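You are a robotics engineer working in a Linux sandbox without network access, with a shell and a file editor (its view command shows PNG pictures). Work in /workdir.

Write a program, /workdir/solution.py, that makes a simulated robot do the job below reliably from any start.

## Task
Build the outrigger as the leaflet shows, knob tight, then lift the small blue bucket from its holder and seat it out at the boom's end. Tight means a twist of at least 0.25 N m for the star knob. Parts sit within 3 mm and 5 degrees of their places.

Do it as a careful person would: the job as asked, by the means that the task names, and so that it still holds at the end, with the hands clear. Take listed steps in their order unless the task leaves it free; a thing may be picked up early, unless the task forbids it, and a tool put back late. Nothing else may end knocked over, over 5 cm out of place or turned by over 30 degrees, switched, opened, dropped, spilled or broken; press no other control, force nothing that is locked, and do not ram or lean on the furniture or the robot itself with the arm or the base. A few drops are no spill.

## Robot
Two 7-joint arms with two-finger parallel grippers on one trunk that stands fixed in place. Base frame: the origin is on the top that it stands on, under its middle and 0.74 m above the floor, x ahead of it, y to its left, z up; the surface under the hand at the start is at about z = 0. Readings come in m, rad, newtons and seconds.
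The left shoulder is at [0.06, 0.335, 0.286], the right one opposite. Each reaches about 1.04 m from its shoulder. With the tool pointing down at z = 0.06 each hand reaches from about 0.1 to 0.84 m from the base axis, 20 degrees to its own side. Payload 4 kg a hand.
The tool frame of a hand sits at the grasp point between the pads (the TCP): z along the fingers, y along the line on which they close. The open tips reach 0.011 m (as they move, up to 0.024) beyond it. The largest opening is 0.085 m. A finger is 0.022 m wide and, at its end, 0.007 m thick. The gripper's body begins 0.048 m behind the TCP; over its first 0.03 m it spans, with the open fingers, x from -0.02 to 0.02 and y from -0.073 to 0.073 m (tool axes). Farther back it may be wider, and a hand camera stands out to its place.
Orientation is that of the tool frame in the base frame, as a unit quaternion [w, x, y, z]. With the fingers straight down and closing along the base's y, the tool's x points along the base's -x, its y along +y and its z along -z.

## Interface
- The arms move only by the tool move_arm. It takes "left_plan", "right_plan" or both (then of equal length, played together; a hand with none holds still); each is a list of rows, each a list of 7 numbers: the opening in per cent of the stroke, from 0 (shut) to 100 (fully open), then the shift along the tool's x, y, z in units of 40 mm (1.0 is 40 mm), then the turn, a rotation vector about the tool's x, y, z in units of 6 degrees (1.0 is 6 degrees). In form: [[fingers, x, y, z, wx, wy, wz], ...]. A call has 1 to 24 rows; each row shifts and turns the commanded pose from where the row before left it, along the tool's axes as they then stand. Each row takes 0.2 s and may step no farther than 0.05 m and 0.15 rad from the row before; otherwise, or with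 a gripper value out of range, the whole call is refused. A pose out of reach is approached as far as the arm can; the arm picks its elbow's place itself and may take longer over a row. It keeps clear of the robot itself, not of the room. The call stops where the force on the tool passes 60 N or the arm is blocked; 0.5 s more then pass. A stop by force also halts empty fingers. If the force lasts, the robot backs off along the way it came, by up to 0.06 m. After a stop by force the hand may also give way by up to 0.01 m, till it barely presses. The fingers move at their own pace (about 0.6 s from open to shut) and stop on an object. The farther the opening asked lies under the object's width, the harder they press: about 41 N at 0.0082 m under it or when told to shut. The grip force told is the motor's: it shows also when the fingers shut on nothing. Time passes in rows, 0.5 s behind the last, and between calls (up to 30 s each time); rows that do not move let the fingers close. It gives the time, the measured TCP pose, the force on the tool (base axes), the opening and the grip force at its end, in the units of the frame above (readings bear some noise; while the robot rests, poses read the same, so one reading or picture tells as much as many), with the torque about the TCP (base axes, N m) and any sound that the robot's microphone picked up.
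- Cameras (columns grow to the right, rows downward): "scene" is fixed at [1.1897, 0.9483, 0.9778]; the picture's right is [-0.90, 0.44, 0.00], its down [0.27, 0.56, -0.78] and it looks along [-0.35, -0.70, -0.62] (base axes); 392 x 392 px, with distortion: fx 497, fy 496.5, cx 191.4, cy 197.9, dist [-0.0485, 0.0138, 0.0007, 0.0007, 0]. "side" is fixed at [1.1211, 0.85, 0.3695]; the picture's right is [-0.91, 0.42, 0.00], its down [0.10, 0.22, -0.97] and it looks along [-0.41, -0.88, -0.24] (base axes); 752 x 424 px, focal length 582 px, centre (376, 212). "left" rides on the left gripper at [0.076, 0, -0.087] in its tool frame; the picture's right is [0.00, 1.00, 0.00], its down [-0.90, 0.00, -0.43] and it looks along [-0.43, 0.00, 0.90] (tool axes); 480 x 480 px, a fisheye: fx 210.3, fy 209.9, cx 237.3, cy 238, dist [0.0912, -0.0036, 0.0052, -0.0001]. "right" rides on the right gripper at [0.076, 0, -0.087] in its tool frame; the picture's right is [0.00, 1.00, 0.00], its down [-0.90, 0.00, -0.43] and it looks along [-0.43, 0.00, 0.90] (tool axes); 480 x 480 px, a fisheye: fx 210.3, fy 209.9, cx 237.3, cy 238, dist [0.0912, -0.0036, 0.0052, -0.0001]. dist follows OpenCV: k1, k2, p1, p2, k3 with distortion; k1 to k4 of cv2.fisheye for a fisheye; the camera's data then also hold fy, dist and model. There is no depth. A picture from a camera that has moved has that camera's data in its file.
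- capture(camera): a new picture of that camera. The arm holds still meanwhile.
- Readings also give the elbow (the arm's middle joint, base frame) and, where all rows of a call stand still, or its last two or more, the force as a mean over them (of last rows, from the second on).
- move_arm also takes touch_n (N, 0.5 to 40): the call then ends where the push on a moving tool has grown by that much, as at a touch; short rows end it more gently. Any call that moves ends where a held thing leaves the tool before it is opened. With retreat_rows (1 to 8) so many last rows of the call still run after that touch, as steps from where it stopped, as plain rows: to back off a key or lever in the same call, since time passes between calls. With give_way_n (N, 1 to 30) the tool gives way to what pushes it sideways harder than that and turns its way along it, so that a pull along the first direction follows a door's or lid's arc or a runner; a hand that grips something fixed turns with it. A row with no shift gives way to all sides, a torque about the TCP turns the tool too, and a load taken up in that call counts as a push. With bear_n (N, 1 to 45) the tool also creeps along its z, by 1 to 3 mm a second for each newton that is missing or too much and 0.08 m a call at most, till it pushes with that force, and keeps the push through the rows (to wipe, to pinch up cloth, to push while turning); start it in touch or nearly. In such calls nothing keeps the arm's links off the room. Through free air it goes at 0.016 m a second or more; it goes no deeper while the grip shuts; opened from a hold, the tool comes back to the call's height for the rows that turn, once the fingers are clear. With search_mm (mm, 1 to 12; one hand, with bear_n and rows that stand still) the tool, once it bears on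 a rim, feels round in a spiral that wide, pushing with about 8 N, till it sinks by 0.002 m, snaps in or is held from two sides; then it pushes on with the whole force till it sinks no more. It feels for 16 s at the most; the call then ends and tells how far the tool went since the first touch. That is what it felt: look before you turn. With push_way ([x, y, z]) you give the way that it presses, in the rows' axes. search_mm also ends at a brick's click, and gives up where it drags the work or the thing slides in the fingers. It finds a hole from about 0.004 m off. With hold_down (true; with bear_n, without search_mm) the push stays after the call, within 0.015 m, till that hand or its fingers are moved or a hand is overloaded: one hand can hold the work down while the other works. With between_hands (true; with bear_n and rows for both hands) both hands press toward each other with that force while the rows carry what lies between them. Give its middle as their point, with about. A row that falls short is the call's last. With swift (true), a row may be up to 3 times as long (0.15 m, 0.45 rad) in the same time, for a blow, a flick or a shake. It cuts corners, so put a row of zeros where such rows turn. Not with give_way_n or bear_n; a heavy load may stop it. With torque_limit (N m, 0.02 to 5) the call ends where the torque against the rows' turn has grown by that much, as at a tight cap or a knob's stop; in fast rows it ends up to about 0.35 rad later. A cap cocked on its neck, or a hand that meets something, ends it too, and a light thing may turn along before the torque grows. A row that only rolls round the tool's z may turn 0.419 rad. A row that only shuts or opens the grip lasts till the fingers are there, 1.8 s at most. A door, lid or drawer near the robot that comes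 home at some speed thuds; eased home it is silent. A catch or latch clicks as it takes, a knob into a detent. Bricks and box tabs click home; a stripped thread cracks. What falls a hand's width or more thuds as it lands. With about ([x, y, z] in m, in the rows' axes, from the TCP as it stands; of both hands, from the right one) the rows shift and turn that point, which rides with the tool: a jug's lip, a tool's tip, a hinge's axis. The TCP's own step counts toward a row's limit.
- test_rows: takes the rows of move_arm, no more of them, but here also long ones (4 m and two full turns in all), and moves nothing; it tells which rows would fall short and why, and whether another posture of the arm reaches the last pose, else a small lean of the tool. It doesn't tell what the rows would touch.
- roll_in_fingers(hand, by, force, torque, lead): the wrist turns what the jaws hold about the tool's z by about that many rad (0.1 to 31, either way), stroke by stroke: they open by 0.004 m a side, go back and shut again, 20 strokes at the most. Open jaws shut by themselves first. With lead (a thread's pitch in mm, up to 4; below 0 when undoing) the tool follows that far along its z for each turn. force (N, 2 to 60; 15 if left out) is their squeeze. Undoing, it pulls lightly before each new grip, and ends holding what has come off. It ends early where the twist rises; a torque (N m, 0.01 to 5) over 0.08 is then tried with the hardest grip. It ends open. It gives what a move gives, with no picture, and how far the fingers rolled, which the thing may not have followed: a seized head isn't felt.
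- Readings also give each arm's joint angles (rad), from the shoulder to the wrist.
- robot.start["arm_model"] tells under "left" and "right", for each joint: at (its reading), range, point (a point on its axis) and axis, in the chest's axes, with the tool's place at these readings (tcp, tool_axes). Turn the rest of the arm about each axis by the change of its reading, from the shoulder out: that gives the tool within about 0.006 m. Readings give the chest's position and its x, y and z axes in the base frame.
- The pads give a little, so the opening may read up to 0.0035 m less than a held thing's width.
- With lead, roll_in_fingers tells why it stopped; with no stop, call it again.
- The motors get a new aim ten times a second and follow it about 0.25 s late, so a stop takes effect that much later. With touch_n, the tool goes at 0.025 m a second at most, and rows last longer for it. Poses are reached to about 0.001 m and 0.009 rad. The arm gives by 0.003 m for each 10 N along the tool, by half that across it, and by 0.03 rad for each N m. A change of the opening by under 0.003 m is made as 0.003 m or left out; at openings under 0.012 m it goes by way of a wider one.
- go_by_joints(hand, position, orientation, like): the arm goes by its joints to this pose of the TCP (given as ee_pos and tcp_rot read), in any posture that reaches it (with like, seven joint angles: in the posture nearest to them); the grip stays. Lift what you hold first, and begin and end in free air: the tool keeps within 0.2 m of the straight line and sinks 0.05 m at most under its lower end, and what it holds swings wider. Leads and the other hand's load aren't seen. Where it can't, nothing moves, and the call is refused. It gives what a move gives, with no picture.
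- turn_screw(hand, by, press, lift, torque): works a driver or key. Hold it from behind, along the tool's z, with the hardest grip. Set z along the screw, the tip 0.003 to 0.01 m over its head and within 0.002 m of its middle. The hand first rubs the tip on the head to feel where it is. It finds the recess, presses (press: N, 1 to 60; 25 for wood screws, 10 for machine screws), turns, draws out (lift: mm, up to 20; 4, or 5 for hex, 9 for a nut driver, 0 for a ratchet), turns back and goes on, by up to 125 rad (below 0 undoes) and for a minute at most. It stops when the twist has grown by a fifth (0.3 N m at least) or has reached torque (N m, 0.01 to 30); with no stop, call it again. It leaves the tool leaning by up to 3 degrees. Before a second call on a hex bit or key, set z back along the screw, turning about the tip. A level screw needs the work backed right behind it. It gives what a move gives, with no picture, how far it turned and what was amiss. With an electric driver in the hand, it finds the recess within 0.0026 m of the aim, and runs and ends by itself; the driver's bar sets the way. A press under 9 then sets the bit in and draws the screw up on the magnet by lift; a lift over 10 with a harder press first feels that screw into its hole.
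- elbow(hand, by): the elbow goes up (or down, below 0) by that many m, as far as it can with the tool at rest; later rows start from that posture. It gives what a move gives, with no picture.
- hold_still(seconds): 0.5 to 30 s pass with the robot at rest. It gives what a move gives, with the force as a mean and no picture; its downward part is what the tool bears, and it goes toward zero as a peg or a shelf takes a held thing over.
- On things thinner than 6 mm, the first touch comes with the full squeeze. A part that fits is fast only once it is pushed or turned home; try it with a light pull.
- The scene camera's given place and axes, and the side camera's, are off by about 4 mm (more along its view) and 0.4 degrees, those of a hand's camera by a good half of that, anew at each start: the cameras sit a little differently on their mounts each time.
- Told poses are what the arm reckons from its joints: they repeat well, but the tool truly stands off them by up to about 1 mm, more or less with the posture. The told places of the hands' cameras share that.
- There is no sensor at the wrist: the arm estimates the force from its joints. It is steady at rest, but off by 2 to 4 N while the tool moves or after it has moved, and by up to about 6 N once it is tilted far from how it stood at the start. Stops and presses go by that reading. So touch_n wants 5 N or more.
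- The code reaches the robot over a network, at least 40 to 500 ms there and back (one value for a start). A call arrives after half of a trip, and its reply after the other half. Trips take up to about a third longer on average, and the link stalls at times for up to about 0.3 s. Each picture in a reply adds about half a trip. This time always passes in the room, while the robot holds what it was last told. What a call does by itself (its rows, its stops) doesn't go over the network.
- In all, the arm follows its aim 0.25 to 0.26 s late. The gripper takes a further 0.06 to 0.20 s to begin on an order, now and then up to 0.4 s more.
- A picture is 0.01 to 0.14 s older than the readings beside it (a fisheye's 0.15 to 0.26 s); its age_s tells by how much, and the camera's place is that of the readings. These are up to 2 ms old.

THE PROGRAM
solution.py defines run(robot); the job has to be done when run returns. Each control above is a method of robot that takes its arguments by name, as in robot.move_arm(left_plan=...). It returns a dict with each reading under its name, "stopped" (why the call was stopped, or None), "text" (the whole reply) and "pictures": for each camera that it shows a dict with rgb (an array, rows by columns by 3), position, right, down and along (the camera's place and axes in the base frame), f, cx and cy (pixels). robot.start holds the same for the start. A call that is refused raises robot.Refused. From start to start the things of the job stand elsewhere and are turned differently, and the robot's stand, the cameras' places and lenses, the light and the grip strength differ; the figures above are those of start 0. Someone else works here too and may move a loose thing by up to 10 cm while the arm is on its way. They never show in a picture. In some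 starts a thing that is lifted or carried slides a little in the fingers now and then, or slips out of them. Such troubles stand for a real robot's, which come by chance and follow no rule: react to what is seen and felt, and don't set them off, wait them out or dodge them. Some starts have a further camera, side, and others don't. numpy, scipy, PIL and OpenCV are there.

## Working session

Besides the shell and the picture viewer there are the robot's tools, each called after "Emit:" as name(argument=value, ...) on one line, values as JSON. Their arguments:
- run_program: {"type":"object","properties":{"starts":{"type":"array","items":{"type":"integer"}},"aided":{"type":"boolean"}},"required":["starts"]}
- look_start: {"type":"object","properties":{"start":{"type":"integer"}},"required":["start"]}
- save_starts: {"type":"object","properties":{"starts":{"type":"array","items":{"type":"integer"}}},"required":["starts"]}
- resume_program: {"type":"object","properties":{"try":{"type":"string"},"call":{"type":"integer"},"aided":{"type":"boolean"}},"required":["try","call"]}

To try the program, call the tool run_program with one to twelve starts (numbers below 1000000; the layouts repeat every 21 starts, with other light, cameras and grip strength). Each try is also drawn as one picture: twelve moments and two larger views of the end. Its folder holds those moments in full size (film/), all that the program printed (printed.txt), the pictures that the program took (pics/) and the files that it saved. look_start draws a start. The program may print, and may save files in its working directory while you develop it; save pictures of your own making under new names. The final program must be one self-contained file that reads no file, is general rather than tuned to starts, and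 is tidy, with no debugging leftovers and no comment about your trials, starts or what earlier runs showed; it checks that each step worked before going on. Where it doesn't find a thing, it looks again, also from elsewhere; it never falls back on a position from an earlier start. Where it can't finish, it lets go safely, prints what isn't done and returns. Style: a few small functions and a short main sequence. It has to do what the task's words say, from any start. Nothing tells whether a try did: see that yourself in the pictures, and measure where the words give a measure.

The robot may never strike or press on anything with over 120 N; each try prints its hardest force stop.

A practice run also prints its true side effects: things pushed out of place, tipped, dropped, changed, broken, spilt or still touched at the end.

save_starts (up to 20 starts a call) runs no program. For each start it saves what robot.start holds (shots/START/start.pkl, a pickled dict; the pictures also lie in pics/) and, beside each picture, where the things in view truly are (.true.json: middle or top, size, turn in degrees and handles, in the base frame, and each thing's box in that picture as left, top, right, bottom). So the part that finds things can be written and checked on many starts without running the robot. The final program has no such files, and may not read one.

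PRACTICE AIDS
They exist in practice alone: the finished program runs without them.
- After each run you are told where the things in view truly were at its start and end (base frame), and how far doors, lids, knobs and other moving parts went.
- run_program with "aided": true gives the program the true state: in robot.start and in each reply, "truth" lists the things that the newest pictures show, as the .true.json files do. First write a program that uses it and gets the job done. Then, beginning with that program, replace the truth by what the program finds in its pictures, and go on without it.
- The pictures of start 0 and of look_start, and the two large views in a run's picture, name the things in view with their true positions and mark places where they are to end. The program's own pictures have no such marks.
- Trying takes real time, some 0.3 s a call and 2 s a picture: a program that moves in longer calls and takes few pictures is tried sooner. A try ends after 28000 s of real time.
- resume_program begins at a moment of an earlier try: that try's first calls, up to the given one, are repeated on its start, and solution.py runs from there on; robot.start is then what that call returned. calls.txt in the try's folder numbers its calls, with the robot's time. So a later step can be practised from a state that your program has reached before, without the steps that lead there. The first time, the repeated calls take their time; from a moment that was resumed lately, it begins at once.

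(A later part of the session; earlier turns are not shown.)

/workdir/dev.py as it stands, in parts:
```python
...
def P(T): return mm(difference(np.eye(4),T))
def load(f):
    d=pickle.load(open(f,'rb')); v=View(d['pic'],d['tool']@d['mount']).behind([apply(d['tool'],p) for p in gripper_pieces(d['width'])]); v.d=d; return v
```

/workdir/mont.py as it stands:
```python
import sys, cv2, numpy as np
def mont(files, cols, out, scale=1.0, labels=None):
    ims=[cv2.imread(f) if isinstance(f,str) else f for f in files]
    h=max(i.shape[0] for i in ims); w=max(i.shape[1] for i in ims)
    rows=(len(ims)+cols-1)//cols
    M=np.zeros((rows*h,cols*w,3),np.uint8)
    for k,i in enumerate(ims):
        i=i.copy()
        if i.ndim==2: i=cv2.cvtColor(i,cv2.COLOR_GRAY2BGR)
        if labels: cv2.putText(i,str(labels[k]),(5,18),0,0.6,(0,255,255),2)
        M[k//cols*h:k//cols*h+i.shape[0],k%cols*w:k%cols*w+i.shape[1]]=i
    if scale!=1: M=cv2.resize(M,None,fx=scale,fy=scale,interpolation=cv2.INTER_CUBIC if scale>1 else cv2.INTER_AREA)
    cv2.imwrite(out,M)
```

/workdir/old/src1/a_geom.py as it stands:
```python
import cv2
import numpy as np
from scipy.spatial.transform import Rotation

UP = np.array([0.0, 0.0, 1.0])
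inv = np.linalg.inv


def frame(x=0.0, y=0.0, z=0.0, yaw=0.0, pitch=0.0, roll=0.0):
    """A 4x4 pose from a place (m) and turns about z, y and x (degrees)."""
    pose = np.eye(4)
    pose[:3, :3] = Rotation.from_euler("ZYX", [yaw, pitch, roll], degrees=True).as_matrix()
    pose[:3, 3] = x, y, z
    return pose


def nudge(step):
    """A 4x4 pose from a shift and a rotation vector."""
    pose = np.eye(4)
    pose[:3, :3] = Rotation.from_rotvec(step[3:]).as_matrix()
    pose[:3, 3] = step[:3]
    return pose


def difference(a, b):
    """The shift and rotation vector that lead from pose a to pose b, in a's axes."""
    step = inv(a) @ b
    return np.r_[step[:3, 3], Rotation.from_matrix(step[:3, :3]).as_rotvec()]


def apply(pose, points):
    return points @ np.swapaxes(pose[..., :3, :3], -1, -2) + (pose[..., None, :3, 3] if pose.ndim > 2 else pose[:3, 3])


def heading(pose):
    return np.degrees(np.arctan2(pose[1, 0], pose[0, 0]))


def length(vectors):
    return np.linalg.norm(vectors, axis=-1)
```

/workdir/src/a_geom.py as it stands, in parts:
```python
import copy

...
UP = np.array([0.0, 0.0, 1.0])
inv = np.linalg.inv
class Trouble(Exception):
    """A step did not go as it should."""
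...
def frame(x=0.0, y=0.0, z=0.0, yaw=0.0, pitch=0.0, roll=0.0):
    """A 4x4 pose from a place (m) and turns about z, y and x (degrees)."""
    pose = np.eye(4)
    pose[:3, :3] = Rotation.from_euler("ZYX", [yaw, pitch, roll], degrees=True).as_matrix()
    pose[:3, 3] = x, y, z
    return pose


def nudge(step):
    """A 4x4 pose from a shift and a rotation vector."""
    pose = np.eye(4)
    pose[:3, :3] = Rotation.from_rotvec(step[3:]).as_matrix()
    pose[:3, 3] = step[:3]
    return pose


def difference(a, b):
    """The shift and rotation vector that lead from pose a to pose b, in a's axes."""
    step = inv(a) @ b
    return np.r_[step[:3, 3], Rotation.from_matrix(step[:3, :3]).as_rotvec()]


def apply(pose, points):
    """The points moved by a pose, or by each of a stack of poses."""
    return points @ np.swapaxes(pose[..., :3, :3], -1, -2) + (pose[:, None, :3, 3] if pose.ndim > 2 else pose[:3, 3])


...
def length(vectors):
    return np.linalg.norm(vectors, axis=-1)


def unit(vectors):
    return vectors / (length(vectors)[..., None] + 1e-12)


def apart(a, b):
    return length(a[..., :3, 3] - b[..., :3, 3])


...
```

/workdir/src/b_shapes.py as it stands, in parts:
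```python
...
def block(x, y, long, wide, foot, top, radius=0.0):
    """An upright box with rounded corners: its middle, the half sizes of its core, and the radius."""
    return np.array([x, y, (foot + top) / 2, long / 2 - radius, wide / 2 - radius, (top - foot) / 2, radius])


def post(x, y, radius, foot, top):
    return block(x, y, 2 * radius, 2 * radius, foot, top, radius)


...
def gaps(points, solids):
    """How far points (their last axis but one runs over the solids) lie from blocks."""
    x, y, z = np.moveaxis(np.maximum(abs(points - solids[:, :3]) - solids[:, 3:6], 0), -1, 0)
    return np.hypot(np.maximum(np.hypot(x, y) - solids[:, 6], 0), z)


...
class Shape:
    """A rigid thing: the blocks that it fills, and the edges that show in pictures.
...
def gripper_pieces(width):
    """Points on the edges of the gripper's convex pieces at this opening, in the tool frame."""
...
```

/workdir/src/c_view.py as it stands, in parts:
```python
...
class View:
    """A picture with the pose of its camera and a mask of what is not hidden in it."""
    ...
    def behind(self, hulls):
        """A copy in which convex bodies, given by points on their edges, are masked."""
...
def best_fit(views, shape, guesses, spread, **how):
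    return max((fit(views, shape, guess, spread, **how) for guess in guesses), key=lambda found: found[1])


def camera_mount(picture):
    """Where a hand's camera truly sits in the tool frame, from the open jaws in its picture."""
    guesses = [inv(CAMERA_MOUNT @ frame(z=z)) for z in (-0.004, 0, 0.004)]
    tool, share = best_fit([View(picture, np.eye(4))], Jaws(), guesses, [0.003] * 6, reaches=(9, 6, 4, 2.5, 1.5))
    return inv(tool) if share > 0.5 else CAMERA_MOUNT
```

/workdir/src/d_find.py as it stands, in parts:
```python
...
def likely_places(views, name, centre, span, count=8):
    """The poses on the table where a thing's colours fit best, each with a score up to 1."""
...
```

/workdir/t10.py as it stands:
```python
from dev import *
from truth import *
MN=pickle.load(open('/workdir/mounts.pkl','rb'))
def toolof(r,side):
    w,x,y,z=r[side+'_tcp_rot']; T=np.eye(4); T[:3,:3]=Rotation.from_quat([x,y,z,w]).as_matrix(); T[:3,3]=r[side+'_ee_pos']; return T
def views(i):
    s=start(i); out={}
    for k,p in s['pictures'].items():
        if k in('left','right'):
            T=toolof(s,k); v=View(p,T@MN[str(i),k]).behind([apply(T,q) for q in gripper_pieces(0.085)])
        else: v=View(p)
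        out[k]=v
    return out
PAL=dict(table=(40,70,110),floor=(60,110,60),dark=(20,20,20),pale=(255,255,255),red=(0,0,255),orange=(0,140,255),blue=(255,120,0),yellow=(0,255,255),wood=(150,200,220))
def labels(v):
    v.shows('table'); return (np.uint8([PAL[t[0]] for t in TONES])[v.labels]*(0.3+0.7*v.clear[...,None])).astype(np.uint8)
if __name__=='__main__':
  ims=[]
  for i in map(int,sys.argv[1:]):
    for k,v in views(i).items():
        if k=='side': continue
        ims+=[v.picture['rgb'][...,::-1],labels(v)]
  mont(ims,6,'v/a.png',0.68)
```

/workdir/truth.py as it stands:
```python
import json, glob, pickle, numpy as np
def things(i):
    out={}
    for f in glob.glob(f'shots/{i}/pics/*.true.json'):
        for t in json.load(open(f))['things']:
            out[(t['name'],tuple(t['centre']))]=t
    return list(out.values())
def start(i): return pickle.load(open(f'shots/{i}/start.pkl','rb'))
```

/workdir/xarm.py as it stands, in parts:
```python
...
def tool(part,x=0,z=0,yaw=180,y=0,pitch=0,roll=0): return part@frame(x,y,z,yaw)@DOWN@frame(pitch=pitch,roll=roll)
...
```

View /workdir/v/a.png

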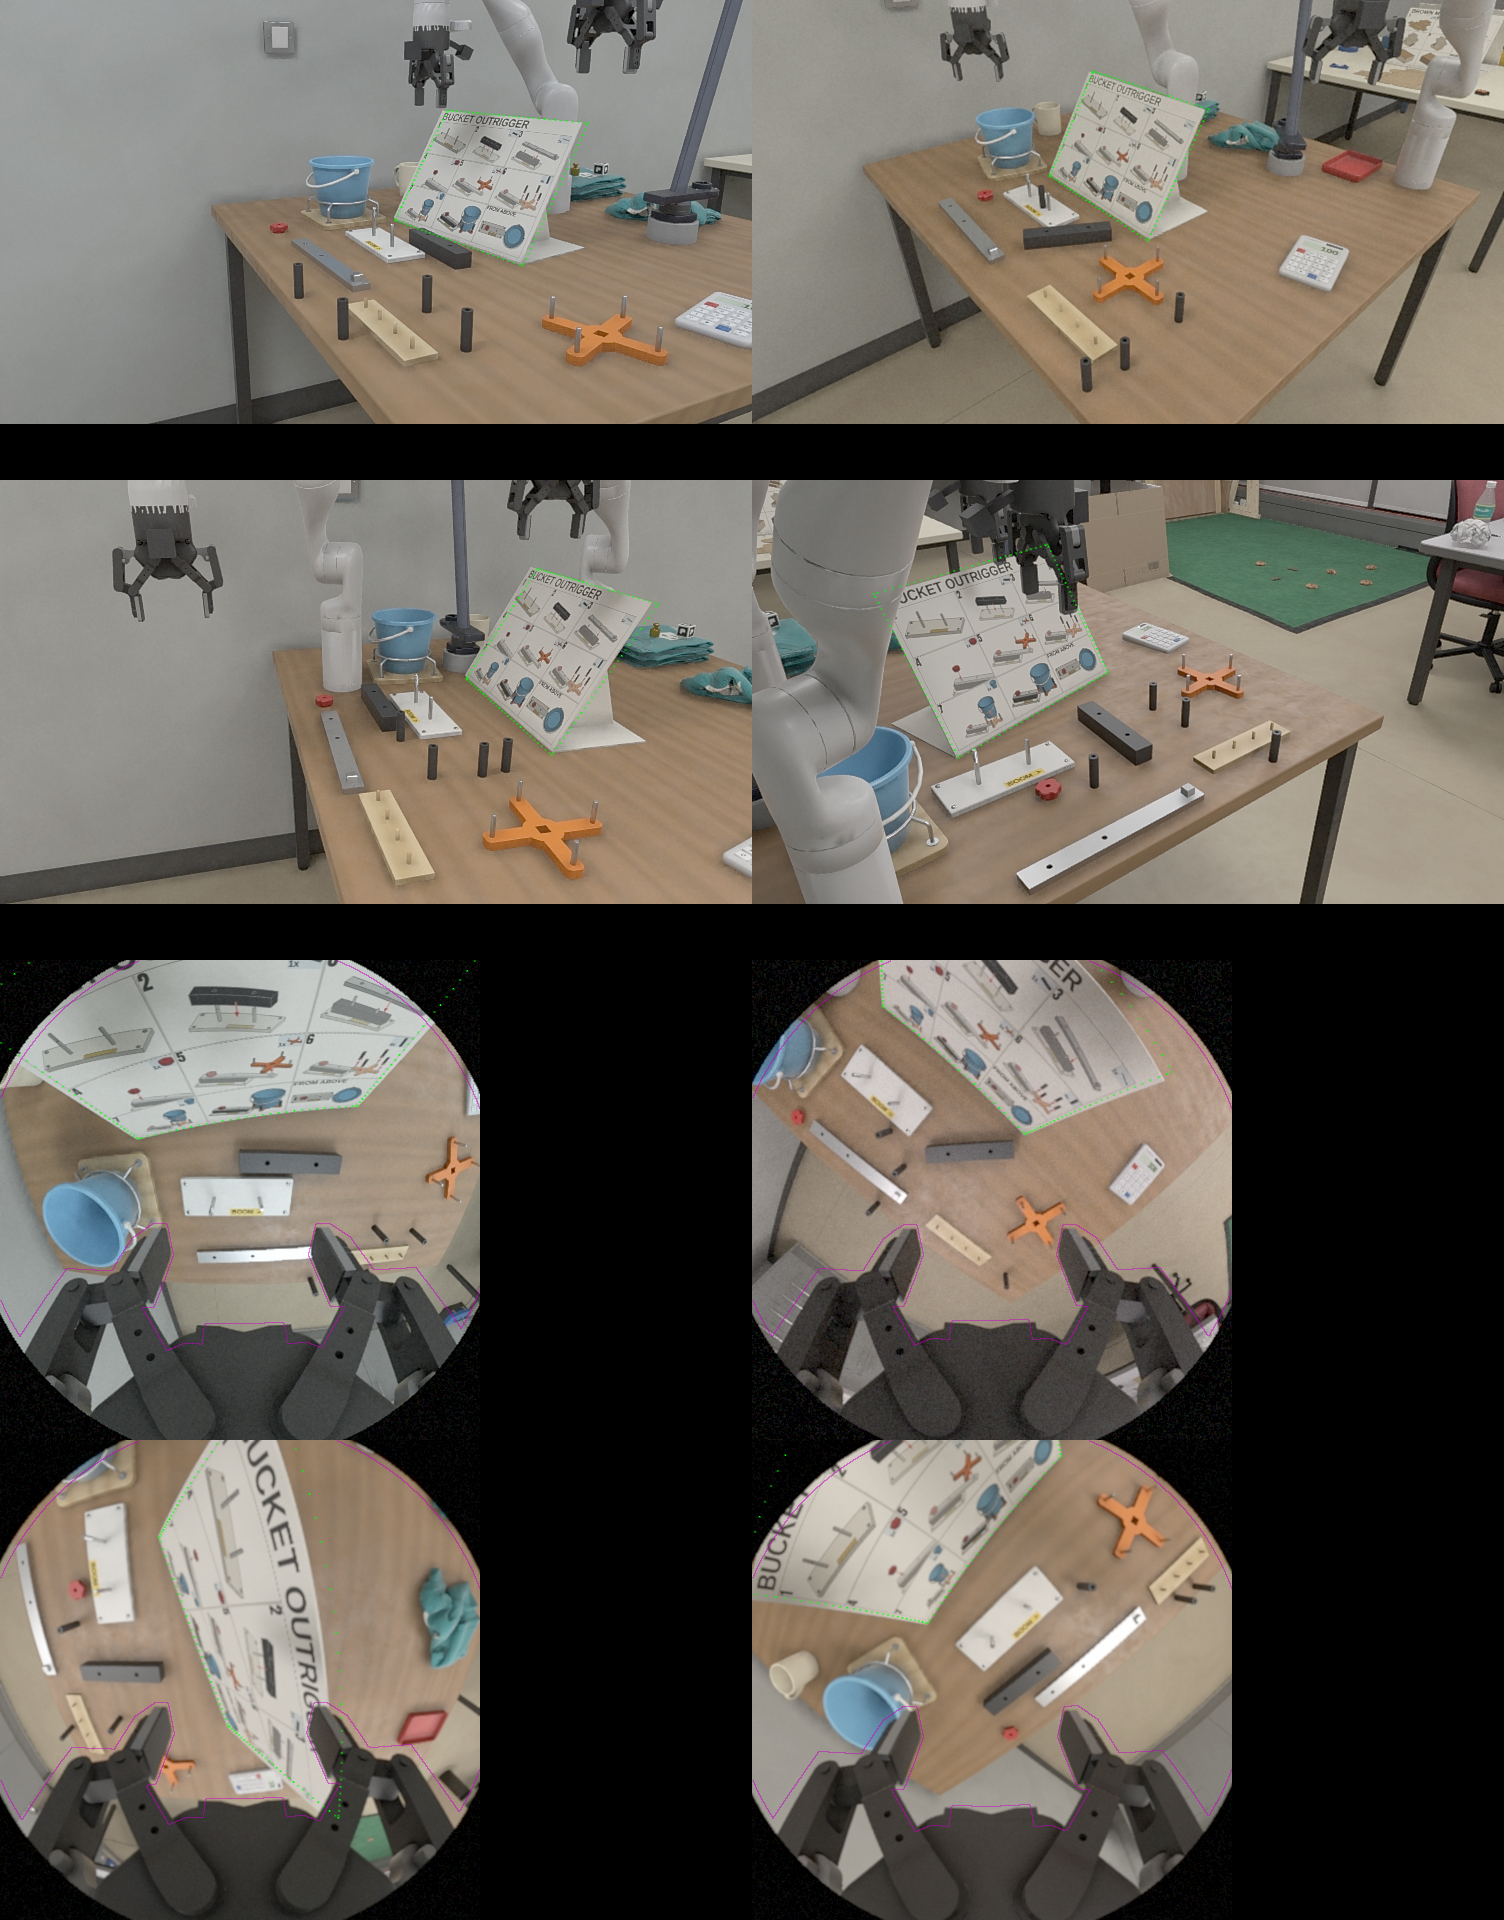

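```bash
cd /workdir && cat > src/e_arm.py <<'E'
# ---------------------------------------------------------------- arms

UPPER, FORE, HAND = 0.421, 0.314, 0.3095
ROW = np.r_[[0.04] * 3, [np.radians(6)] * 3]


def stepped(waypoints, to_pose, pace=1.0):
    """Poses a row apart that lead through waypoints, starting and ending gently."""
    fine = np.vstack([np.linspace(a, b, 12) for a, b in zip(waypoints, waypoints[1:])])
    poses = [to_pose(point) for point in fine]
    steps = np.array([difference(a, b) for a, b in zip(poses, poses[1:])])
    way = np.r_[0, np.cumsum(np.maximum(length(steps[:, :3]) / 0.035, length(steps[:, 3:]) / 0.11) / pace + 1e-9)]
    speeds = np.minimum(np.arange(1, np.ceil(way[-1]) + 3), 3)
    marks = np.cumsum(np.minimum(speeds, speeds[::-1]))
    return [to_pose(np.array([np.interp(mark, way, column) for column in fine.T])) for mark in marks * way[-1] / marks[-1]]


class Arm:
    """One arm: its readings, the pose that it was last told (aim), and what it holds."""

    def __init__(self, robot, side):
        self.robot, self.side, self.opening, self.load = robot, side, 100, None
        self.shoulder = np.array([*robot.start["arm_model"][side]["point"][0][:2], robot.start["chest position"][2]])
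        self.mount = camera_mount(robot.start["pictures"][side])
        self.read(robot.start)

    def read(self, reply):
        self.tool = self.aim = frame(*reply[self.side + "_ee_pos"])
        self.tool[:3, :3] = Rotation.from_quat(np.roll(reply[self.side + "_tcp_rot"], -1)).as_matrix()
        self.width, self.elbow, self.joints = (reply[f"{self.side}_{key}"] for key in ("gripper_width", "elbow", "joint angles"))
        self.stopped = reply["stopped"] or ""

    def play(self, poses, **how):
        """Moves through poses and comes to rest, unless the robot stops on the way."""
        poses = poses + [poses[-1]] * 3
        for part in np.array_split(poses, -(-len(poses) // 24)):
            rows = [[self.opening, *(difference(a, b) / ROW).tolist()] for a, b in zip([self.aim, *part], part)]
            self.read(self.robot.move_arm(**{self.side + "_plan": rows}, **how))
            miss = difference(self.tool, part[-1])
            if self.stopped:
                return
            if length(miss[:3]) > 0.008 or length(miss[3:]) > 0.03:
                raise Trouble(f"the {self.side} arm fell short")
            if length(miss[:3]) < 0.001 and length(miss[3:]) < 0.0045:
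                self.aim = part[-1]

    def slide(self, target, pace=0.5, **how):
        """Moves straight to a pose."""
        start = self.aim
        self.play(stepped([np.zeros(6), difference(start, target)], lambda step: start @ nudge(step), pace), **how)

    def grip(self, opening):
        self.opening = opening
        self.play([self.aim])

    def posture(self, pose):
        """A pose as the wrist's bearing and distance from the shoulder, the height, and the tool's twist and lean."""
        x, y, _ = pose[:3, 3] - HAND * pose[:3, 2] - self.shoulder
        bearing = np.degrees(np.arctan2(y, x))
        angles = Rotation.from_matrix((frame(yaw=-bearing) @ pose @ DOWN)[:3, :3]).as_euler("ZYX", degrees=True)
        return np.array([bearing, np.hypot(x, y), pose[2, 3], *angles])

    def posture_now(self):
        posture = self.posture(self.aim)
        posture[3] += 360 * round((np.degrees(self.joints[6]) - posture[3]) / 360)
        return posture

    def pose(self, posture):
        bearing, radius, z, twist, pitch, roll = posture
        pose = frame(*self.shoulder, bearing) @ frame(radius, 0, 0, twist, pitch, roll) @ DOWN @ frame(z=HAND)
        pose[2, 3] = z
        return pose

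    def links(self, pose):
        """Shoulder, raised elbow and wrist for a pose of the tool."""
        wrist = pose[:3, 3] - HAND * pose[:3, 2]
        span, way = length(wrist - self.shoulder), unit(wrist - self.shoulder)
        along = min((span ** 2 + UPPER ** 2 - FORE ** 2) / (2 * span), UPPER)
        return self.shoulder, self.shoulder + along * way + np.sqrt(UPPER ** 2 - along ** 2) * unit(UP - way * way[2]), wrist

    def strain(self, pose):
        """How awkward a pose is for the arm; infinite where it is out of reach."""
        shoulder, elbow, wrist = self.links(pose)
        bearing, radius, _, twist, _, _ = self.posture(pose)
        span, bend = length(wrist - shoulder), unit(wrist - elbow) @ pose[:3, 2]
        inward = np.cross(wrist - elbow, pose[:3, 2]) @ np.cross(UP, wrist - shoulder) > 0
        if not (0.28 < span < 0.722 and radius > 0.2 and inward and -0.3 < bend < 0.966 and max(abs(twist), abs(bearing)) < 150):
            return np.inf
        return 40 * max(span - 0.69, 0.35 - span, 0) + (twist / 150) ** 4 + 2 * (1 + pose[2, 2])

    def raise_elbow(self):
        if self.elbow[2] < self.links(self.tool)[1][2] - 0.03:
            self.read(self.robot.elbow(hand=self.side, by=0.25))

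    def view(self, picture):
        return View(picture, self.tool @ self.mount).behind([apply(self.tool, piece) for piece in gripper_pieces(self.width)])

    def look(self):
        return self.view(self.robot.capture(camera=self.side)["pictures"][self.side])
E
cat > /tmp/plates.py <<'E'
import sys; sys.path.insert(0,'/workdir')
from t10 import *
out={}
for i in range(21):
    V=list(views(i).values())
    T,s=likely_places(V,'plate',(.4,-.1),.65,1)[0]
    F,q=best_fit(V,SHAPES['plate'],[T,T@frame(yaw=180)],[.004,.004,.0003,1e-3,1e-3,.05])
    out[i]=F
pickle.dump(out,open('/workdir/plates.pkl','wb'))
import collections
R=collections.defaultdict(list)
for i in range(21):
    for t in things(i): R[t['name']].append(apply(inv(out[i]),np.array(t['centre']))[:2])
    print(i,'shoulders',[apply(inv(out[i]),np.array([.06,s*.335,0]))[:2] for s in(1,-1)])
for k,v in R.items(): print(k,np.min(v,0),np.max(v,0))
E
python3 /tmp/plates.py
```

```text
0 shoulders [array([0.55, 0.55]), array([-0.12,  0.55])]
1 shoulders [array([0.61, 0.03]), array([0.14, 0.5 ])]
2 shoulders [array([0.61, 0.03]), array([0.14, 0.5 ])]
3 shoulders [array([0.55, 0.54]), array([-0.12,  0.54])]
4 shoulders [array([0.61, 0.03]), array([0.14, 0.5 ])]
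5 shoulders [array([0.2, 0.6]), array([-0.27,  0.13])]
6 shoulders [array([0.55, 0.55]), array([-0.12,  0.55])]
7 shoulders [array([0.56, 0.54]), array([-0.11,  0.54])]
8 shoulders [array([0.55, 0.85]), array([0.08, 0.38])]
9 shoulders [array([0.61, 0.03]), array([0.14, 0.5 ])]
10 shoulders [array([-0.22,  0.54]), array([-0.22, -0.13])]
11 shoulders [array([0.61, 0.03]), array([0.14, 0.5 ])]
12 shoulders [array([0.61, 0.03]), array([0.14, 0.5 ])]
13 shoulders [array([0.55, 0.55]), array([-0.12,  0.54])]
14 shoulders [array([0.61, 0.03]), array([0.14, 0.5 ])]
15 shoulders [array([-0.27,  0.49]), array([-0.27, -0.18])]
16 shoulders [array([0.61, 0.03]), array([0.14, 0.5 ])]
17 shoulders [array([0.56, 0.54]), array([-0.11,  0.55])]
18 shoulders [array([0.56, 0.55]), array([-0.11,  0.55])]
19 shoulders [array([ 0.57, -0.03]), array([0.09, 0.45])]
20 shoulders [array([0.56, 0.54]), array([-0.11,  0.54])]
riser block [-0.07 -0.14] [0.23 0.1 ]
boom [-0.05 -0.23] [ 0.11 -0.13]
carrier cross [ 0.25 -0.04] [0.53 0.12]
small bucket [-0.28 -0.11] [-0.21  0.09]
guide sleeve [-0.05 -0.26] [0.57 0.14]
star knob [-0.31 -0.23] [ 0.09 -0.08]
outrigger leaflet [-0.03  0.18] [0.14 0.29]
small bucket handle [-0.31 -0.13] [-0.21  0.04]
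small bucket holder [-0.28 -0.07] [-0.21  0.09]
calculator [0.57 0.29] [0.57 0.3 ]
peg strip [ 0.32 -0.18] [ 0.41 -0.16]
```

```bash
cd /workdir && python3 - <<'E'
s=open('src/e_arm.py').read()
a=s.index('    def strain(self'); b=s.index('    def raise_elbow')
s=s[:a]+'''    def reaches(self, pose):
        shoulder, elbow, wrist = self.links(pose)
        span, bend = length(wrist - shoulder), unit(wrist - elbow) @ pose[:3, 2]
        inward = np.cross(wrist - elbow, pose[:3, 2]) @ np.cross(UP, wrist - shoulder) > 0
        return 0.28 < span < REACH and length((wrist - shoulder)[:2]) > 0.2 and inward and -0.35 < bend < 0.966

    def strain(self, pose):
        """How awkward a pose is for the arm; infinite where it is out of reach."""
        bearing, _, _, twist, _, _ = self.posture(pose)
        if not self.reaches(pose) or max(abs(twist), abs(bearing)) > 150:
            return np.inf
        span = length(self.links(pose)[2] - self.shoulder)
        return 40 * max(span - 0.69, 0.35 - span, 0) + (twist / 150) ** 4 + 2 * (1 + pose[2, 2])

    def bulk(self, pose):
        """Balls (x, y, z, radius) that fill the arm's links, the hand's body and its camera."""
        shoulder, elbow, wrist = self.links(pose)
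        links = np.vstack([np.linspace(shoulder, elbow, 8)[3:], np.linspace(elbow, wrist, 6)[1:]])
        hand = apply(pose, np.array([(0, 0, -z) for z in (0.12, 0.16, 0.2, 0.25)] + [(0.072, 0, -0.1)]))
        return np.c_[np.vstack([links, hand]), [0.065] * 10 + [0.052] * 4 + [0.033]]

'''+s[b:]
s=s.replace("UPPER, FORE, HAND = 0.421, 0.314, 0.3095","UPPER, FORE, HAND, REACH = 0.421, 0.314, 0.3095, 0.722")
open('src/e_arm.py','w').write(s)
E
cat > src/f_plan.py <<'E'
# ---------------------------------------------------------------- keeping clear

class Thing:
    def __init__(self, name, pose, shape=None):
        self.name, self.pose, self.shape, self.seated = name, pose, shape or SHAPES[name], False

    def hulls(self):
        return [apply(self.pose, hull) for hull in self.shape.hulls]


class Obstacles:
    def __init__(self, things):
        self.solids = np.vstack([thing.shape.solids for thing in things])
        self.frames = inv(np.array([thing.pose for thing in things for _ in thing.shape.solids]))

    def distances(self, points):
        return gaps(np.swapaxes(apply(self.frames, points), 0, 1), self.solids).min(1)

    def clearance(self, arm, pose, points):
        """The least gap round the arm at this pose, and round points that ride with its tool."""
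        balls = arm.bulk(pose)
        return min((self.distances(balls[:, :3]) - balls[:, 3]).min(), self.distances(apply(pose, points)).min())


@functools.cache
def finger_points(width):
    points = np.vstack(gripper_pieces(width))
    return points[np.unique((points / 0.008).round(), axis=0, return_index=True)[1]]


def arm_as_thing(arm):
    balls = np.vstack([arm.bulk(arm.tool), [*arm.tool[:3, 3] - 0.04 * arm.tool[:3, 2], 0.07]])
    return Thing("arm", np.eye(4), Shape([post(x, y, r, z - r, z + r) for x, y, z, r in balls]))


def at_height(arm, posture, height, radius):
    """The posture at no less than this height, with the wrist drawn in as far as that needs."""
    posture = np.r_[posture[0], radius or posture[1], max(posture[2], height), posture[3:]]
    rise = arm.links(arm.pose(posture))[2][2] - arm.shoulder[2]
    posture[1] = min(posture[1], np.sqrt(max((REACH - 0.003) ** 2 - rise ** 2, 0)))
    return posture


def route(arm, target, obstacles):
    """The lowest way to a pose that keeps the arm and its load clear of things."""
    ends = arm.posture_now(), arm.posture(target)
    points = finger_points(round(max(arm.width, arm.opening * 0.00085), 3))
    if arm.load:
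        points = np.vstack([points, apply(arm.held, arm.load.shape.skin)])
    room = [obstacles.clearance(arm, pose, points) for pose in (arm.aim, target)]
    for radius, height in itertools.product((None, 0.33, 0.45, 0.6), (0, 0.12, 0.15, 0.19, 0.24, 0.32, 0.39, 0.46)):
        over = [at_height(arm, end, height, radius) for end in ends]
        path = stepped([ends[0], *over, ends[1]], arm.pose, 0.7 if arm.load else 1.0)
        needs = [min(0.03, *(gap - 0.002 + apart(pose, end) / 8 for gap, end in zip(room, (arm.aim, target)))) for pose in path]
        if all(obstacles.clearance(arm, pose, points) > need and (arm.reaches(pose) or apart(pose, arm.aim) < 0.05)
               for pose, need in zip(path, needs)):
            return path
    raise Trouble(f"no clear way for the {arm.side} arm")


def separation(a, b):
    return (length(a[:, None, :3] - b[:, :3]) - a[:, 3:] - b[:, 3]).min()


def make_way(arm, swept, obstacles):
    """Takes an idle arm out of the space that the other one is about to sweep."""
    if separation(arm.bulk(arm.tool), swept) > 0.1:
        return
    rests = [arm.pose((bearing, 0.3, 0.34, 0, 0, 0)) for bearing in range(-100, 101, 20)]
    for rest in sorted(rests, key=lambda pose: -separation(arm.bulk(pose), swept)):
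        if separation(arm.bulk(rest), swept) > 0.03 and obstacles.clearance(arm, rest, finger_points(0.085)) > 0.03:
            with contextlib.suppress(Trouble):
                return arm.play(route(arm, rest, obstacles))
    raise Trouble(f"the {arm.side} arm is in the way")
E
sed -i 's/^import copy$/import contextlib\nimport copy\nimport functools\nimport itertools/' src/a_geom.py
cat > src/g_bench.py <<'E'
# ---------------------------------------------------------------- the bench

STATIONS = [(-0.22, -0.08), (0.04, -0.1), (0.28, -0.06), (0.48, 0.0), (0.15, 0.14)]
FLAT = (0.004, 0.004, 0.0003, 0.001, 0.001, 0.05)


class Bench:
    """Both arms, and what is known of the things on the table."""

    def __init__(self, robot):
        self.robot, self.things = robot, []
        self.arms = [Arm(robot, side) for side in ("left", "right")]
        columns = [post(*arm.shoulder[:2], 0.055, 0, 0.35) for arm in self.arms]
        self.fixtures = [Thing("trunk", np.eye(4), Shape(columns + [post(0, 0, 0.06, 0, 0.14), post(0, 0, 0.025, 0, 1.0)]))]

    def obstacles(self, *but, more=()):
        return Obstacles([thing for thing in self.fixtures + self.things if thing not in but] + list(more))

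    def travel(self, arm, target):
        path = route(arm, target, self.obstacles(arm.load))
        idle = self.arms[arm is self.arms[0]]
        make_way(idle, np.vstack([arm.bulk(pose) for pose in path]), self.obstacles(more=[arm_as_thing(arm)]))
        arm.play(path)
        if arm.stopped:
            raise Trouble(arm.stopped)
        arm.raise_elbow()

    def look_over(self, point, height):
        """A picture from a hand's camera straight above a point, or as near as an arm gets."""
        obstacles, options = self.obstacles(), []
        for arm in self.arms:
            x, y = point[:2] - arm.shoulder[:2]
            for twist, turn in itertools.product((0, -60, 60), (0, -15, 15)):
                posture = np.array([np.degrees(np.arctan2(y, x)) + turn, max(np.hypot(x, y) - 0.07, 0.33), height, twist, 0, 0])
                pose = arm.pose(at_height(arm, posture, height, None))
                if obstacles.clearance(arm, pose, finger_points(0.085)) > 0.03:
                    options.append((length((pose @ arm.mount)[:2, 3] - point[:2]) + 0.02 * arm.strain(pose), arm, pose))
        for _, arm, pose in sorted(options, key=lambda option: option[0])[:6]:
            with contextlib.suppress(Trouble):
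                self.travel(arm, pose)
                return [arm.look().behind(arm_as_thing(self.arms[arm is self.arms[0]]).hulls())]
        return []
E
cat > solution.py <<'E'
import sys; sys.path.insert(0,'/workdir')
from dev import *
def log(*a):
    with open('log.txt','a') as f: print(*a,file=f)
def run(robot):
    t0=time.time()
    b=Bench(robot); no=int(os.getcwd().split('start')[-1])
    plate=pickle.load(open('/workdir/plates.pkl','rb'))[no%21]
    b.fixtures.append(Thing('limit',plate,Shape([block(-0.6,0,0.3,3,0,1.2)])))
    V=[View(p) if k in('scene','side') else [a for a in b.arms if a.side==k][0].view(p) for k,p in robot.start['pictures'].items()]
    first=[(v.picture,v.pose,v.clear>0) for v in V]; S=[]
    b.fixtures.append(Thing('all',plate,Shape([block(0,0.25,0.5,0.25,0,0.265)])))
    for x,y in STATIONS:
        vs=b.look_over(apply(plate,np.array([x,y,0])),0.32)
        log((x,y),[P(inv(plate)@v.pose)[:3] for v in vs],[(a.posture_now(),a.joints,a.elbow[2]-a.links(a.tool)[1][2]) for a in b.arms],time.time()-t0)
        S+=[(v.picture,v.pose,v.clear>0) for v in vs]
    pickle.dump((first,S),open('survey.pkl','wb'))
E
```

```text
(no output)
```

Emit:
run_program(starts=[0,5,10])

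```text
start 0: the program ran to its end; ended at 58 s after 42 calls; force stops 0; side effects: none; picture: runs/017_start0/film.png
truly, at the start (base frame, m): riser block middle [0.528, -0.121, 0.016], turned 89.0 degrees; boom middle [0.755, -0.159, 0.013], turned 93.0 degrees; carrier cross middle [0.529, 0.314, 0.024], turned -159.0 degrees; small bucket middle [0.596, -0.473, 0.082], turned 93.0 degrees; guide sleeve middle [0.854, -0.022, 0.029], turned -43.0 degrees; guide sleeve middle [0.843, 0.149, 0.029], turned -10.0 degrees; guide sleeve middle [0.691, 0.119, 0.029], turned -63.0 degrees; guide sleeve middle [0.708, 0.253, 0.029], turned -96.0 degrees; star knob middle [0.773, -0.427, 0.009], turned -78.0 degrees; outrigger leaflet middle [0.356, -0.217, 0.133], turned 99.0 degrees; small bucket handle middle [0.65, -0.47, 0.109], turned to -25.0 degrees (shut -25.0, open 205.0); small bucket holder middle [0.596, -0.473, 0.03], turned 93.0 degrees; calculator middle [0.31, 0.35, 0.01], turned 104.0 degrees
truly, at the end (base frame, m): riser block middle [0.528, -0.121, 0.016], turned 89.0 degrees; boom middle [0.755, -0.159, 0.013], turned 93.0 degrees; carrier cross middle [0.529, 0.314, 0.024], turned -159.0 degrees; small bucket middle [0.596, -0.473, 0.082], turned 93.0 degrees; guide sleeve middle [0.854, -0.022, 0.029], turned -43.0 degrees; guide sleeve middle [0.843, 0.149, 0.029], turned -10.0 degrees; guide sleeve middle [0.691, 0.119, 0.029], turned -63.0 degrees; guide sleeve middle [0.708, 0.253, 0.029], turned -96.0 degrees; star knob middle [0.773, -0.427, 0.009], turned -78.0 degrees; outrigger leaflet middle [0.356, -0.217, 0.133], turned 99.0 degrees; calculator middle [0.31, 0.35, 0.01], turned 104.0 degrees
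truly, parts that move: small bucket handle turns from -25 (shut) to 205 (open) degrees: -25 at the start, -25 to -25 on the way, -25 at the end; light switch rocker turns from -7 (shut) to 7 (open) degrees: 7 at the start, 7 to 7 on the way, 7 at the end

start 5: the program ran to its end; ended at 69 s after 60 calls; force stops 0; side effects: none; picture: runs/017_start5/film.png
truly, at the start (base frame, m): riser block middle [0.485, -0.046, 0.016], turned 93.0 degrees; boom middle [0.501, -0.333, 0.013], turned 48.0 degrees; carrier cross middle [0.672, 0.118, 0.024], turned 125.0 degrees; small bucket middle [0.217, -0.436, 0.082], turned 31.0 degrees; guide sleeve middle [0.436, -0.231, 0.029], turned 49.0 degrees; guide sleeve middle [0.866, 0.047, 0.029], turned 149.0 degrees; guide sleeve middle [0.622, -0.3, 0.029], turned -180.0 degrees; guide sleeve middle [0.522, -0.207, 0.029], turned 27.0 degrees; star knob middle [0.371, -0.493, 0.009], turned -27.0 degrees; small bucket handle middle [0.245, -0.482, 0.109], turned to -25.0 degrees (shut -25.0, open 205.0); small bucket holder middle [0.217, -0.436, 0.03], turned 31.0 degrees; outrigger leaflet middle [0.236, -0.009, 0.133], turned 46.0 degrees
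truly, at the end (base frame, m): riser block middle [0.485, -0.046, 0.016], turned 93.0 degrees; boom middle [0.501, -0.333, 0.013], turned 48.0 degrees; carrier cross middle [0.672, 0.118, 0.024], turned 125.0 degrees; small bucket middle [0.217, -0.436, 0.082], turned 31.0 degrees; guide sleeve middle [0.436, -0.231, 0.029], turned 49.0 degrees; guide sleeve middle [0.866, 0.047, 0.029], turned 149.0 degrees; guide sleeve middle [0.622, -0.3, 0.029], turned -180.0 degrees; guide sleeve middle [0.522, -0.207, 0.029], turned 27.0 degrees; star knob middle [0.371, -0.493, 0.009], turned -27.0 degrees; outrigger leaflet middle [0.236, -0.009, 0.133], turned 46.0 degrees; small bucket handle middle [0.245, -0.482, 0.109], turned to -25.0 degrees (shut -25.0, open 205.0); calculator middle [0.537, 0.382, 0.01], turned 59.0 degrees; small bucket holder middle [0.217, -0.436, 0.03], turned 31.0 degrees
truly, parts that move: small bucket handle turns from -25 (shut) to 205 (open) degrees: -25 at the start, -25 to -25 on the way, -25 at the end; light switch rocker turns from -7 (shut) to 7 (open) degrees: 7 at the start, 7 to 7 on the way, 7 at the end

start 10: the program ran to its end; ended at 70 s after 53 calls; force stops 0; side effects: none; picture: runs/017_start10/film.png
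truly, at the start (base frame, m): riser block middle [0.242, -0.289, 0.016], turned 0.0 degrees; boom middle [0.389, -0.401, 0.013], turned -3.0 degrees; carrier cross middle [0.718, -0.185, 0.024], turned 88.0 degrees; small bucket middle [0.005, -0.163, 0.082], turned -7.0 degrees; guide sleeve middle [0.379, -0.283, 0.029], turned 172.0 degrees; guide sleeve middle [0.54, -0.191, 0.029], turned -33.0 degrees; guide sleeve middle [0.535, -0.147, 0.029], turned -40.0 degrees; guide sleeve middle [0.527, -0.274, 0.029], turned 131.0 degrees; star knob middle [0.17, -0.392, 0.009], turned 106.0 degrees; outrigger leaflet middle [0.29, 0.065, 0.133], turned -2.0 degrees; peg strip middle [0.66, -0.38, 0.013], turned 0.0 degrees
truly, at the end (base frame, m): riser block middle [0.242, -0.289, 0.016], turned 0.0 degrees; boom middle [0.389, -0.401, 0.013], turned -3.0 degrees; carrier cross middle [0.718, -0.185, 0.024], turned 88.0 degrees; small bucket middle [0.005, -0.163, 0.082], turned -7.0 degrees; guide sleeve middle [0.379, -0.283, 0.029], turned 172.0 degrees; guide sleeve middle [0.54, -0.191, 0.029], turned -33.0 degrees; guide sleeve middle [0.535, -0.147, 0.029], turned -40.0 degrees; guide sleeve middle [0.527, -0.274, 0.029], turned 131.0 degrees; star knob middle [0.17, -0.392, 0.009], turned 106.0 degrees; outrigger leaflet middle [0.29, 0.065, 0.133], turned -2.0 degrees; peg strip middle [0.66, -0.38, 0.013], turned 0.0 degrees
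```

```bash
cd /workdir; ls runs | tail -3; for d in $(ls -d runs/* | tail -3); do cat $d/log.txt; tail -3 $d/calls.txt | cut -c1-200; done
```

```text
017_start0
017_start10
017_start5
(-0.22, -0.08) [array([-218.5 ,  -83.51,  407.58])] [(array([-22.59,   0.39,   0.37, 202.71,   0.  ,  -0.  ]), [0.009, 0.229, -0.499, 1.422, 0.108, 1.518, 2.637], np.float64(-0.002849669725280557)), (array([-9.96,  0.57,  0.32,  0.21, -0.1 ,  0.12]), [-0.237, 0.646, -0.143, 0.906, 0.084, 1.592, -0.044], np.float64(-0.0005262590463730454))] 6.023388385772705
(0.04, -0.1) [array([  43.26, -104.1 ,  404.71])] [(array([-22.59,   0.39,   0.37, 202.71,   0.  ,  -0.  ]), [0.009, 0.229, -0.499, 1.422, 0.108, 1.518, 2.637], np.float64(-0.002849669725280557)), (array([13.3 ,  0.6 ,  0.32, -0.56,  0.27, -0.32]), [0.145, 0.752, -0.246, 0.73, 0.175, 1.679, -0.086], np.float64(-0.0030799009818125445))] 8.495782375335693
(0.28, -0.06) [] [(array([-21.3 ,   0.39,   0.33, 120.95,   3.19,  -3.15]), [-0.302, 1.112, -2.155, 1.539, 1.122, 2.054, 3.056], np.float64(-0.22192885810141272)), (array([-40.41,   0.3 ,   0.34,   0.67,   0.12,   0.32]), [-0.621, -0.019, 0.086, 1.775, -0.003, 1.388, 0.016], np.float64(0.00024996438984148384))] 28.122129201889038
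(0.48, 0.0) [] [(array([-20.6 ,   0.36,   0.32, 115.05,   4.33,  -4.78]), [-0.33, 1.148, -2.22, 1.649, 1.117, 2.049, 3.058], np.float64(-0.2399586487959478)), (array([-40.41,   0.3 ,   0.34,   0.67,   0.12,   0.32]), [-0.621, -0.019, 0.086, 1.775, -0.003, 1.388, 0.016], np.float64(0.00024996438984148384))] 35.28981065750122
(0.15, 0.14) [array([153.88, 137.35, 404.83])] [(array([-20.6 ,   0.36,   0.32, 115.05,   4.33,  -4.78]), [-0.33, 1.148, -2.22, 1.649, 1.117, 2.049, 3.058], np.float64(-0.2399586487959478)), (array([32.75,  0.41,  0.32, -0.23,  0.17, -0.19]), [0.173, 0.304, -0.539, 1.506, 0.159, 1.379, -0.155], np.float64(-0.005151010182091298))] 38.37968873977661
40 53.2 s move_arm
41 57.7 s move_arm
42 57.9 s capture
(-0.22, -0.08) [] [(array([-38.73,   0.44,   0.34, 128.26,   4.85,  -3.43]), [0.073, 1.127, -2.105, 1.386, 1.239, 2.051, 3.058], np.float64(-0.21635492534697598)), (array([-40.  ,   0.3 ,   0.34,   0.  ,   0.  ,  -0.  ]), [-0.675, -0.019, 0.026, 1.772, 0.0, 1.393, 0.003], np.float64(0.0004725517945525226))] 26.17361307144165
(0.04, -0.1) [array([ 154.21, -120.06,  405.12])] [(array([-39.26,   0.43,   0.33, 127.3 ,   5.37,  -3.58]), [0.077, 1.129, -2.107, 1.401, 1.236, 2.04, 3.061], np.float64(-0.2182444844395694)), (array([-9.47,  0.33,  0.32, 59.93,  0.21,  0.1 ]), [-0.372, 0.072, -0.22, 1.751, 0.019, 1.325, 1.03], np.float64(0.00010588319445736794))] 32.688852071762085
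(0.28, -0.06) [array([286.61, -58.01, 406.1 ])] [(array([-39.26,   0.43,   0.33, 127.3 ,   5.37,  -3.58]), [0.077, 1.129, -2.107, 1.401, 1.236, 2.04, 3.061], np.float64(-0.2182444844395694)), (array([7.23, 0.44, 0.32, 0.23, 0.34, 0.14]), [-0.089, 0.326, -0.302, 1.44, 0.094, 1.396, -0.084], np.float64(-0.0018759123303178082))] 34.918277978897095
(0.48, 0.0) [array([475.87,  -0.42, 407.48])] [(array([-39.26,   0.43,   0.33, 127.3 ,   5.37,  -3.58]), [0.077, 1.129, -2.107, 1.401, 1.236, 2.04, 3.061], np.float64(-0.2182444844395694)), (array([10.08,  0.63,  0.32, -0.56, -0.1 , -0.24]), [0.127, 0.901, -0.232, 0.419, 0.192, 1.831, -0.058], np.float64(-0.0031262556772561068))] 37.11531114578247
(0.15, 0.14) [array([152.87,  84.05, 406.61])] [(array([-37.02,   0.4 ,   0.33, 120.35,   6.23,  -4.59]), [0.005, 1.161, -2.18, 1.536, 1.208, 2.039, 3.065], np.float64(-0.23763527260665923)), (array([19.94,  0.38,  0.32, 60.56, -0.48,  0.04]), [-0.141, 0.241, -0.62, 1.592, 0.136, 1.351, 0.911], np.float64(-0.004445777119637895))] 45.627196073532104
51 65.9 s move_arm
52 69.9 s move_arm
53 70.0 s capture
(-0.22, -0.08) [array([-211.37, -238.01,  409.49])] [(array([-39.76,   0.52,   0.38, 219.76,   0.11,   0.11]), [0.689, 0.518, -0.003, 0.935, 0.002, 1.684, 2.449], np.float64(-0.0007450686538226226)), (array([-46.3 ,   0.33,   0.32,  59.97,  -0.21,  -0.14]), [-0.459, 0.049, 0.375, 1.772, -0.021, 1.319, 1.079], np.float64(-0.00030179497279825274))] 5.297830820083618
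(0.04, -0.1) [array([  57.91, -109.48,  408.61])] [(array([-39.76,   0.52,   0.38, 219.76,   0.11,   0.11]), [0.689, 0.518, -0.003, 0.935, 0.002, 1.684, 2.449], np.float64(-0.0007450686538226226)), (array([ 8.83,  0.33,  0.32,  0.  ,  0.13, -0.22]), [0.093, 0.061, -0.061, 1.756, 0.007, 1.325, 0.0], np.float64(-0.0002056882110537117))] 8.096750974655151
(0.28, -0.06) [] [(array([-29.59,   0.42,   0.33, 123.73,   5.4 ,  -3.46]), [-0.113, 1.141, -2.142, 1.475, 1.204, 2.04, 3.06], np.float64(-0.22719900457753112)), (array([ 8.83,  0.33,  0.32,  0.  ,  0.13, -0.22]), [0.093, 0.061, -0.061, 1.756, 0.007, 1.325, 0.0], np.float64(-0.0002056882110537117))] 30.788026809692383
(0.48, 0.0) [] [(array([-29.1 ,   0.38,   0.32, 116.78,   6.3 ,  -5.24]), [-0.145, 1.178, -2.218, 1.611, 1.19, 2.046, 3.06], np.float64(-0.24927155677680907)), (array([ 8.83,  0.33,  0.32,  0.  ,  0.13, -0.22]), [0.093, 0.061, -0.061, 1.756, 0.007, 1.325, 0.0], np.float64(-0.0002056882110537117))] 39.095945835113525
(0.15, 0.14) [array([122.74, 104.04, 409.47])] [(array([-27.84,   0.36,   0.32, 112.71,   6.56,  -5.82]), [-0.18, 1.196, -2.258, 1.681, 1.166, 2.046, 3.061], np.float64(-0.2578872920544358)), (array([31.34,  0.35,  0.32, 59.63,  0.  , -0.  ]), [0.26, 0.124, -0.323, 1.691, 0.04, 1.333, 0.997], np.float64(-0.00022439460610890194))] 46.86004447937012
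58 64.1 s move_arm
59 68.5 s move_arm
60 68.5 s capture
```

```bash
cd /workdir && python3 - <<'E'
from truth import *
s=start(0); print(s['arm_model']['left']['axis'][6], s['arm_model']['left']['point'][0])
s=open('src/e_arm.py').read()
s=s.replace('''        self.shoulder = np.array([*robot.start["arm_model"][side]["point"][0][:2], robot.start["chest position"][2]])
''','''        model = robot.start["arm_model"][side]
        self.shoulder = np.array([*model["point"][0][:2], robot.start["chest position"][2]])
        self.winding = -np.sign(np.dot(model["axis"][6], model["tool_axes"][2]))
''')
s=s.replace("round((np.degrees(self.joints[6]) - posture[3]) / 360)","round((self.winding * np.degrees(self.joints[6]) - posture[3]) / 360)")
open('src/e_arm.py','w').write(s)
E
sed -i 's/log((x,y).*/log((x,y),[P(inv(plate)@v.pose)[:3].round() for v in vs],[(a.posture_now()[[0,1,3]],round(a.elbow[2]-a.links(a.tool)[1][2],2)) for a in b.arms],round(time.time()-t0))/' solution.py
```

```text
[-0.0005, 0.0006, -1.0] [0.06, 0.33, -0.1283]
```

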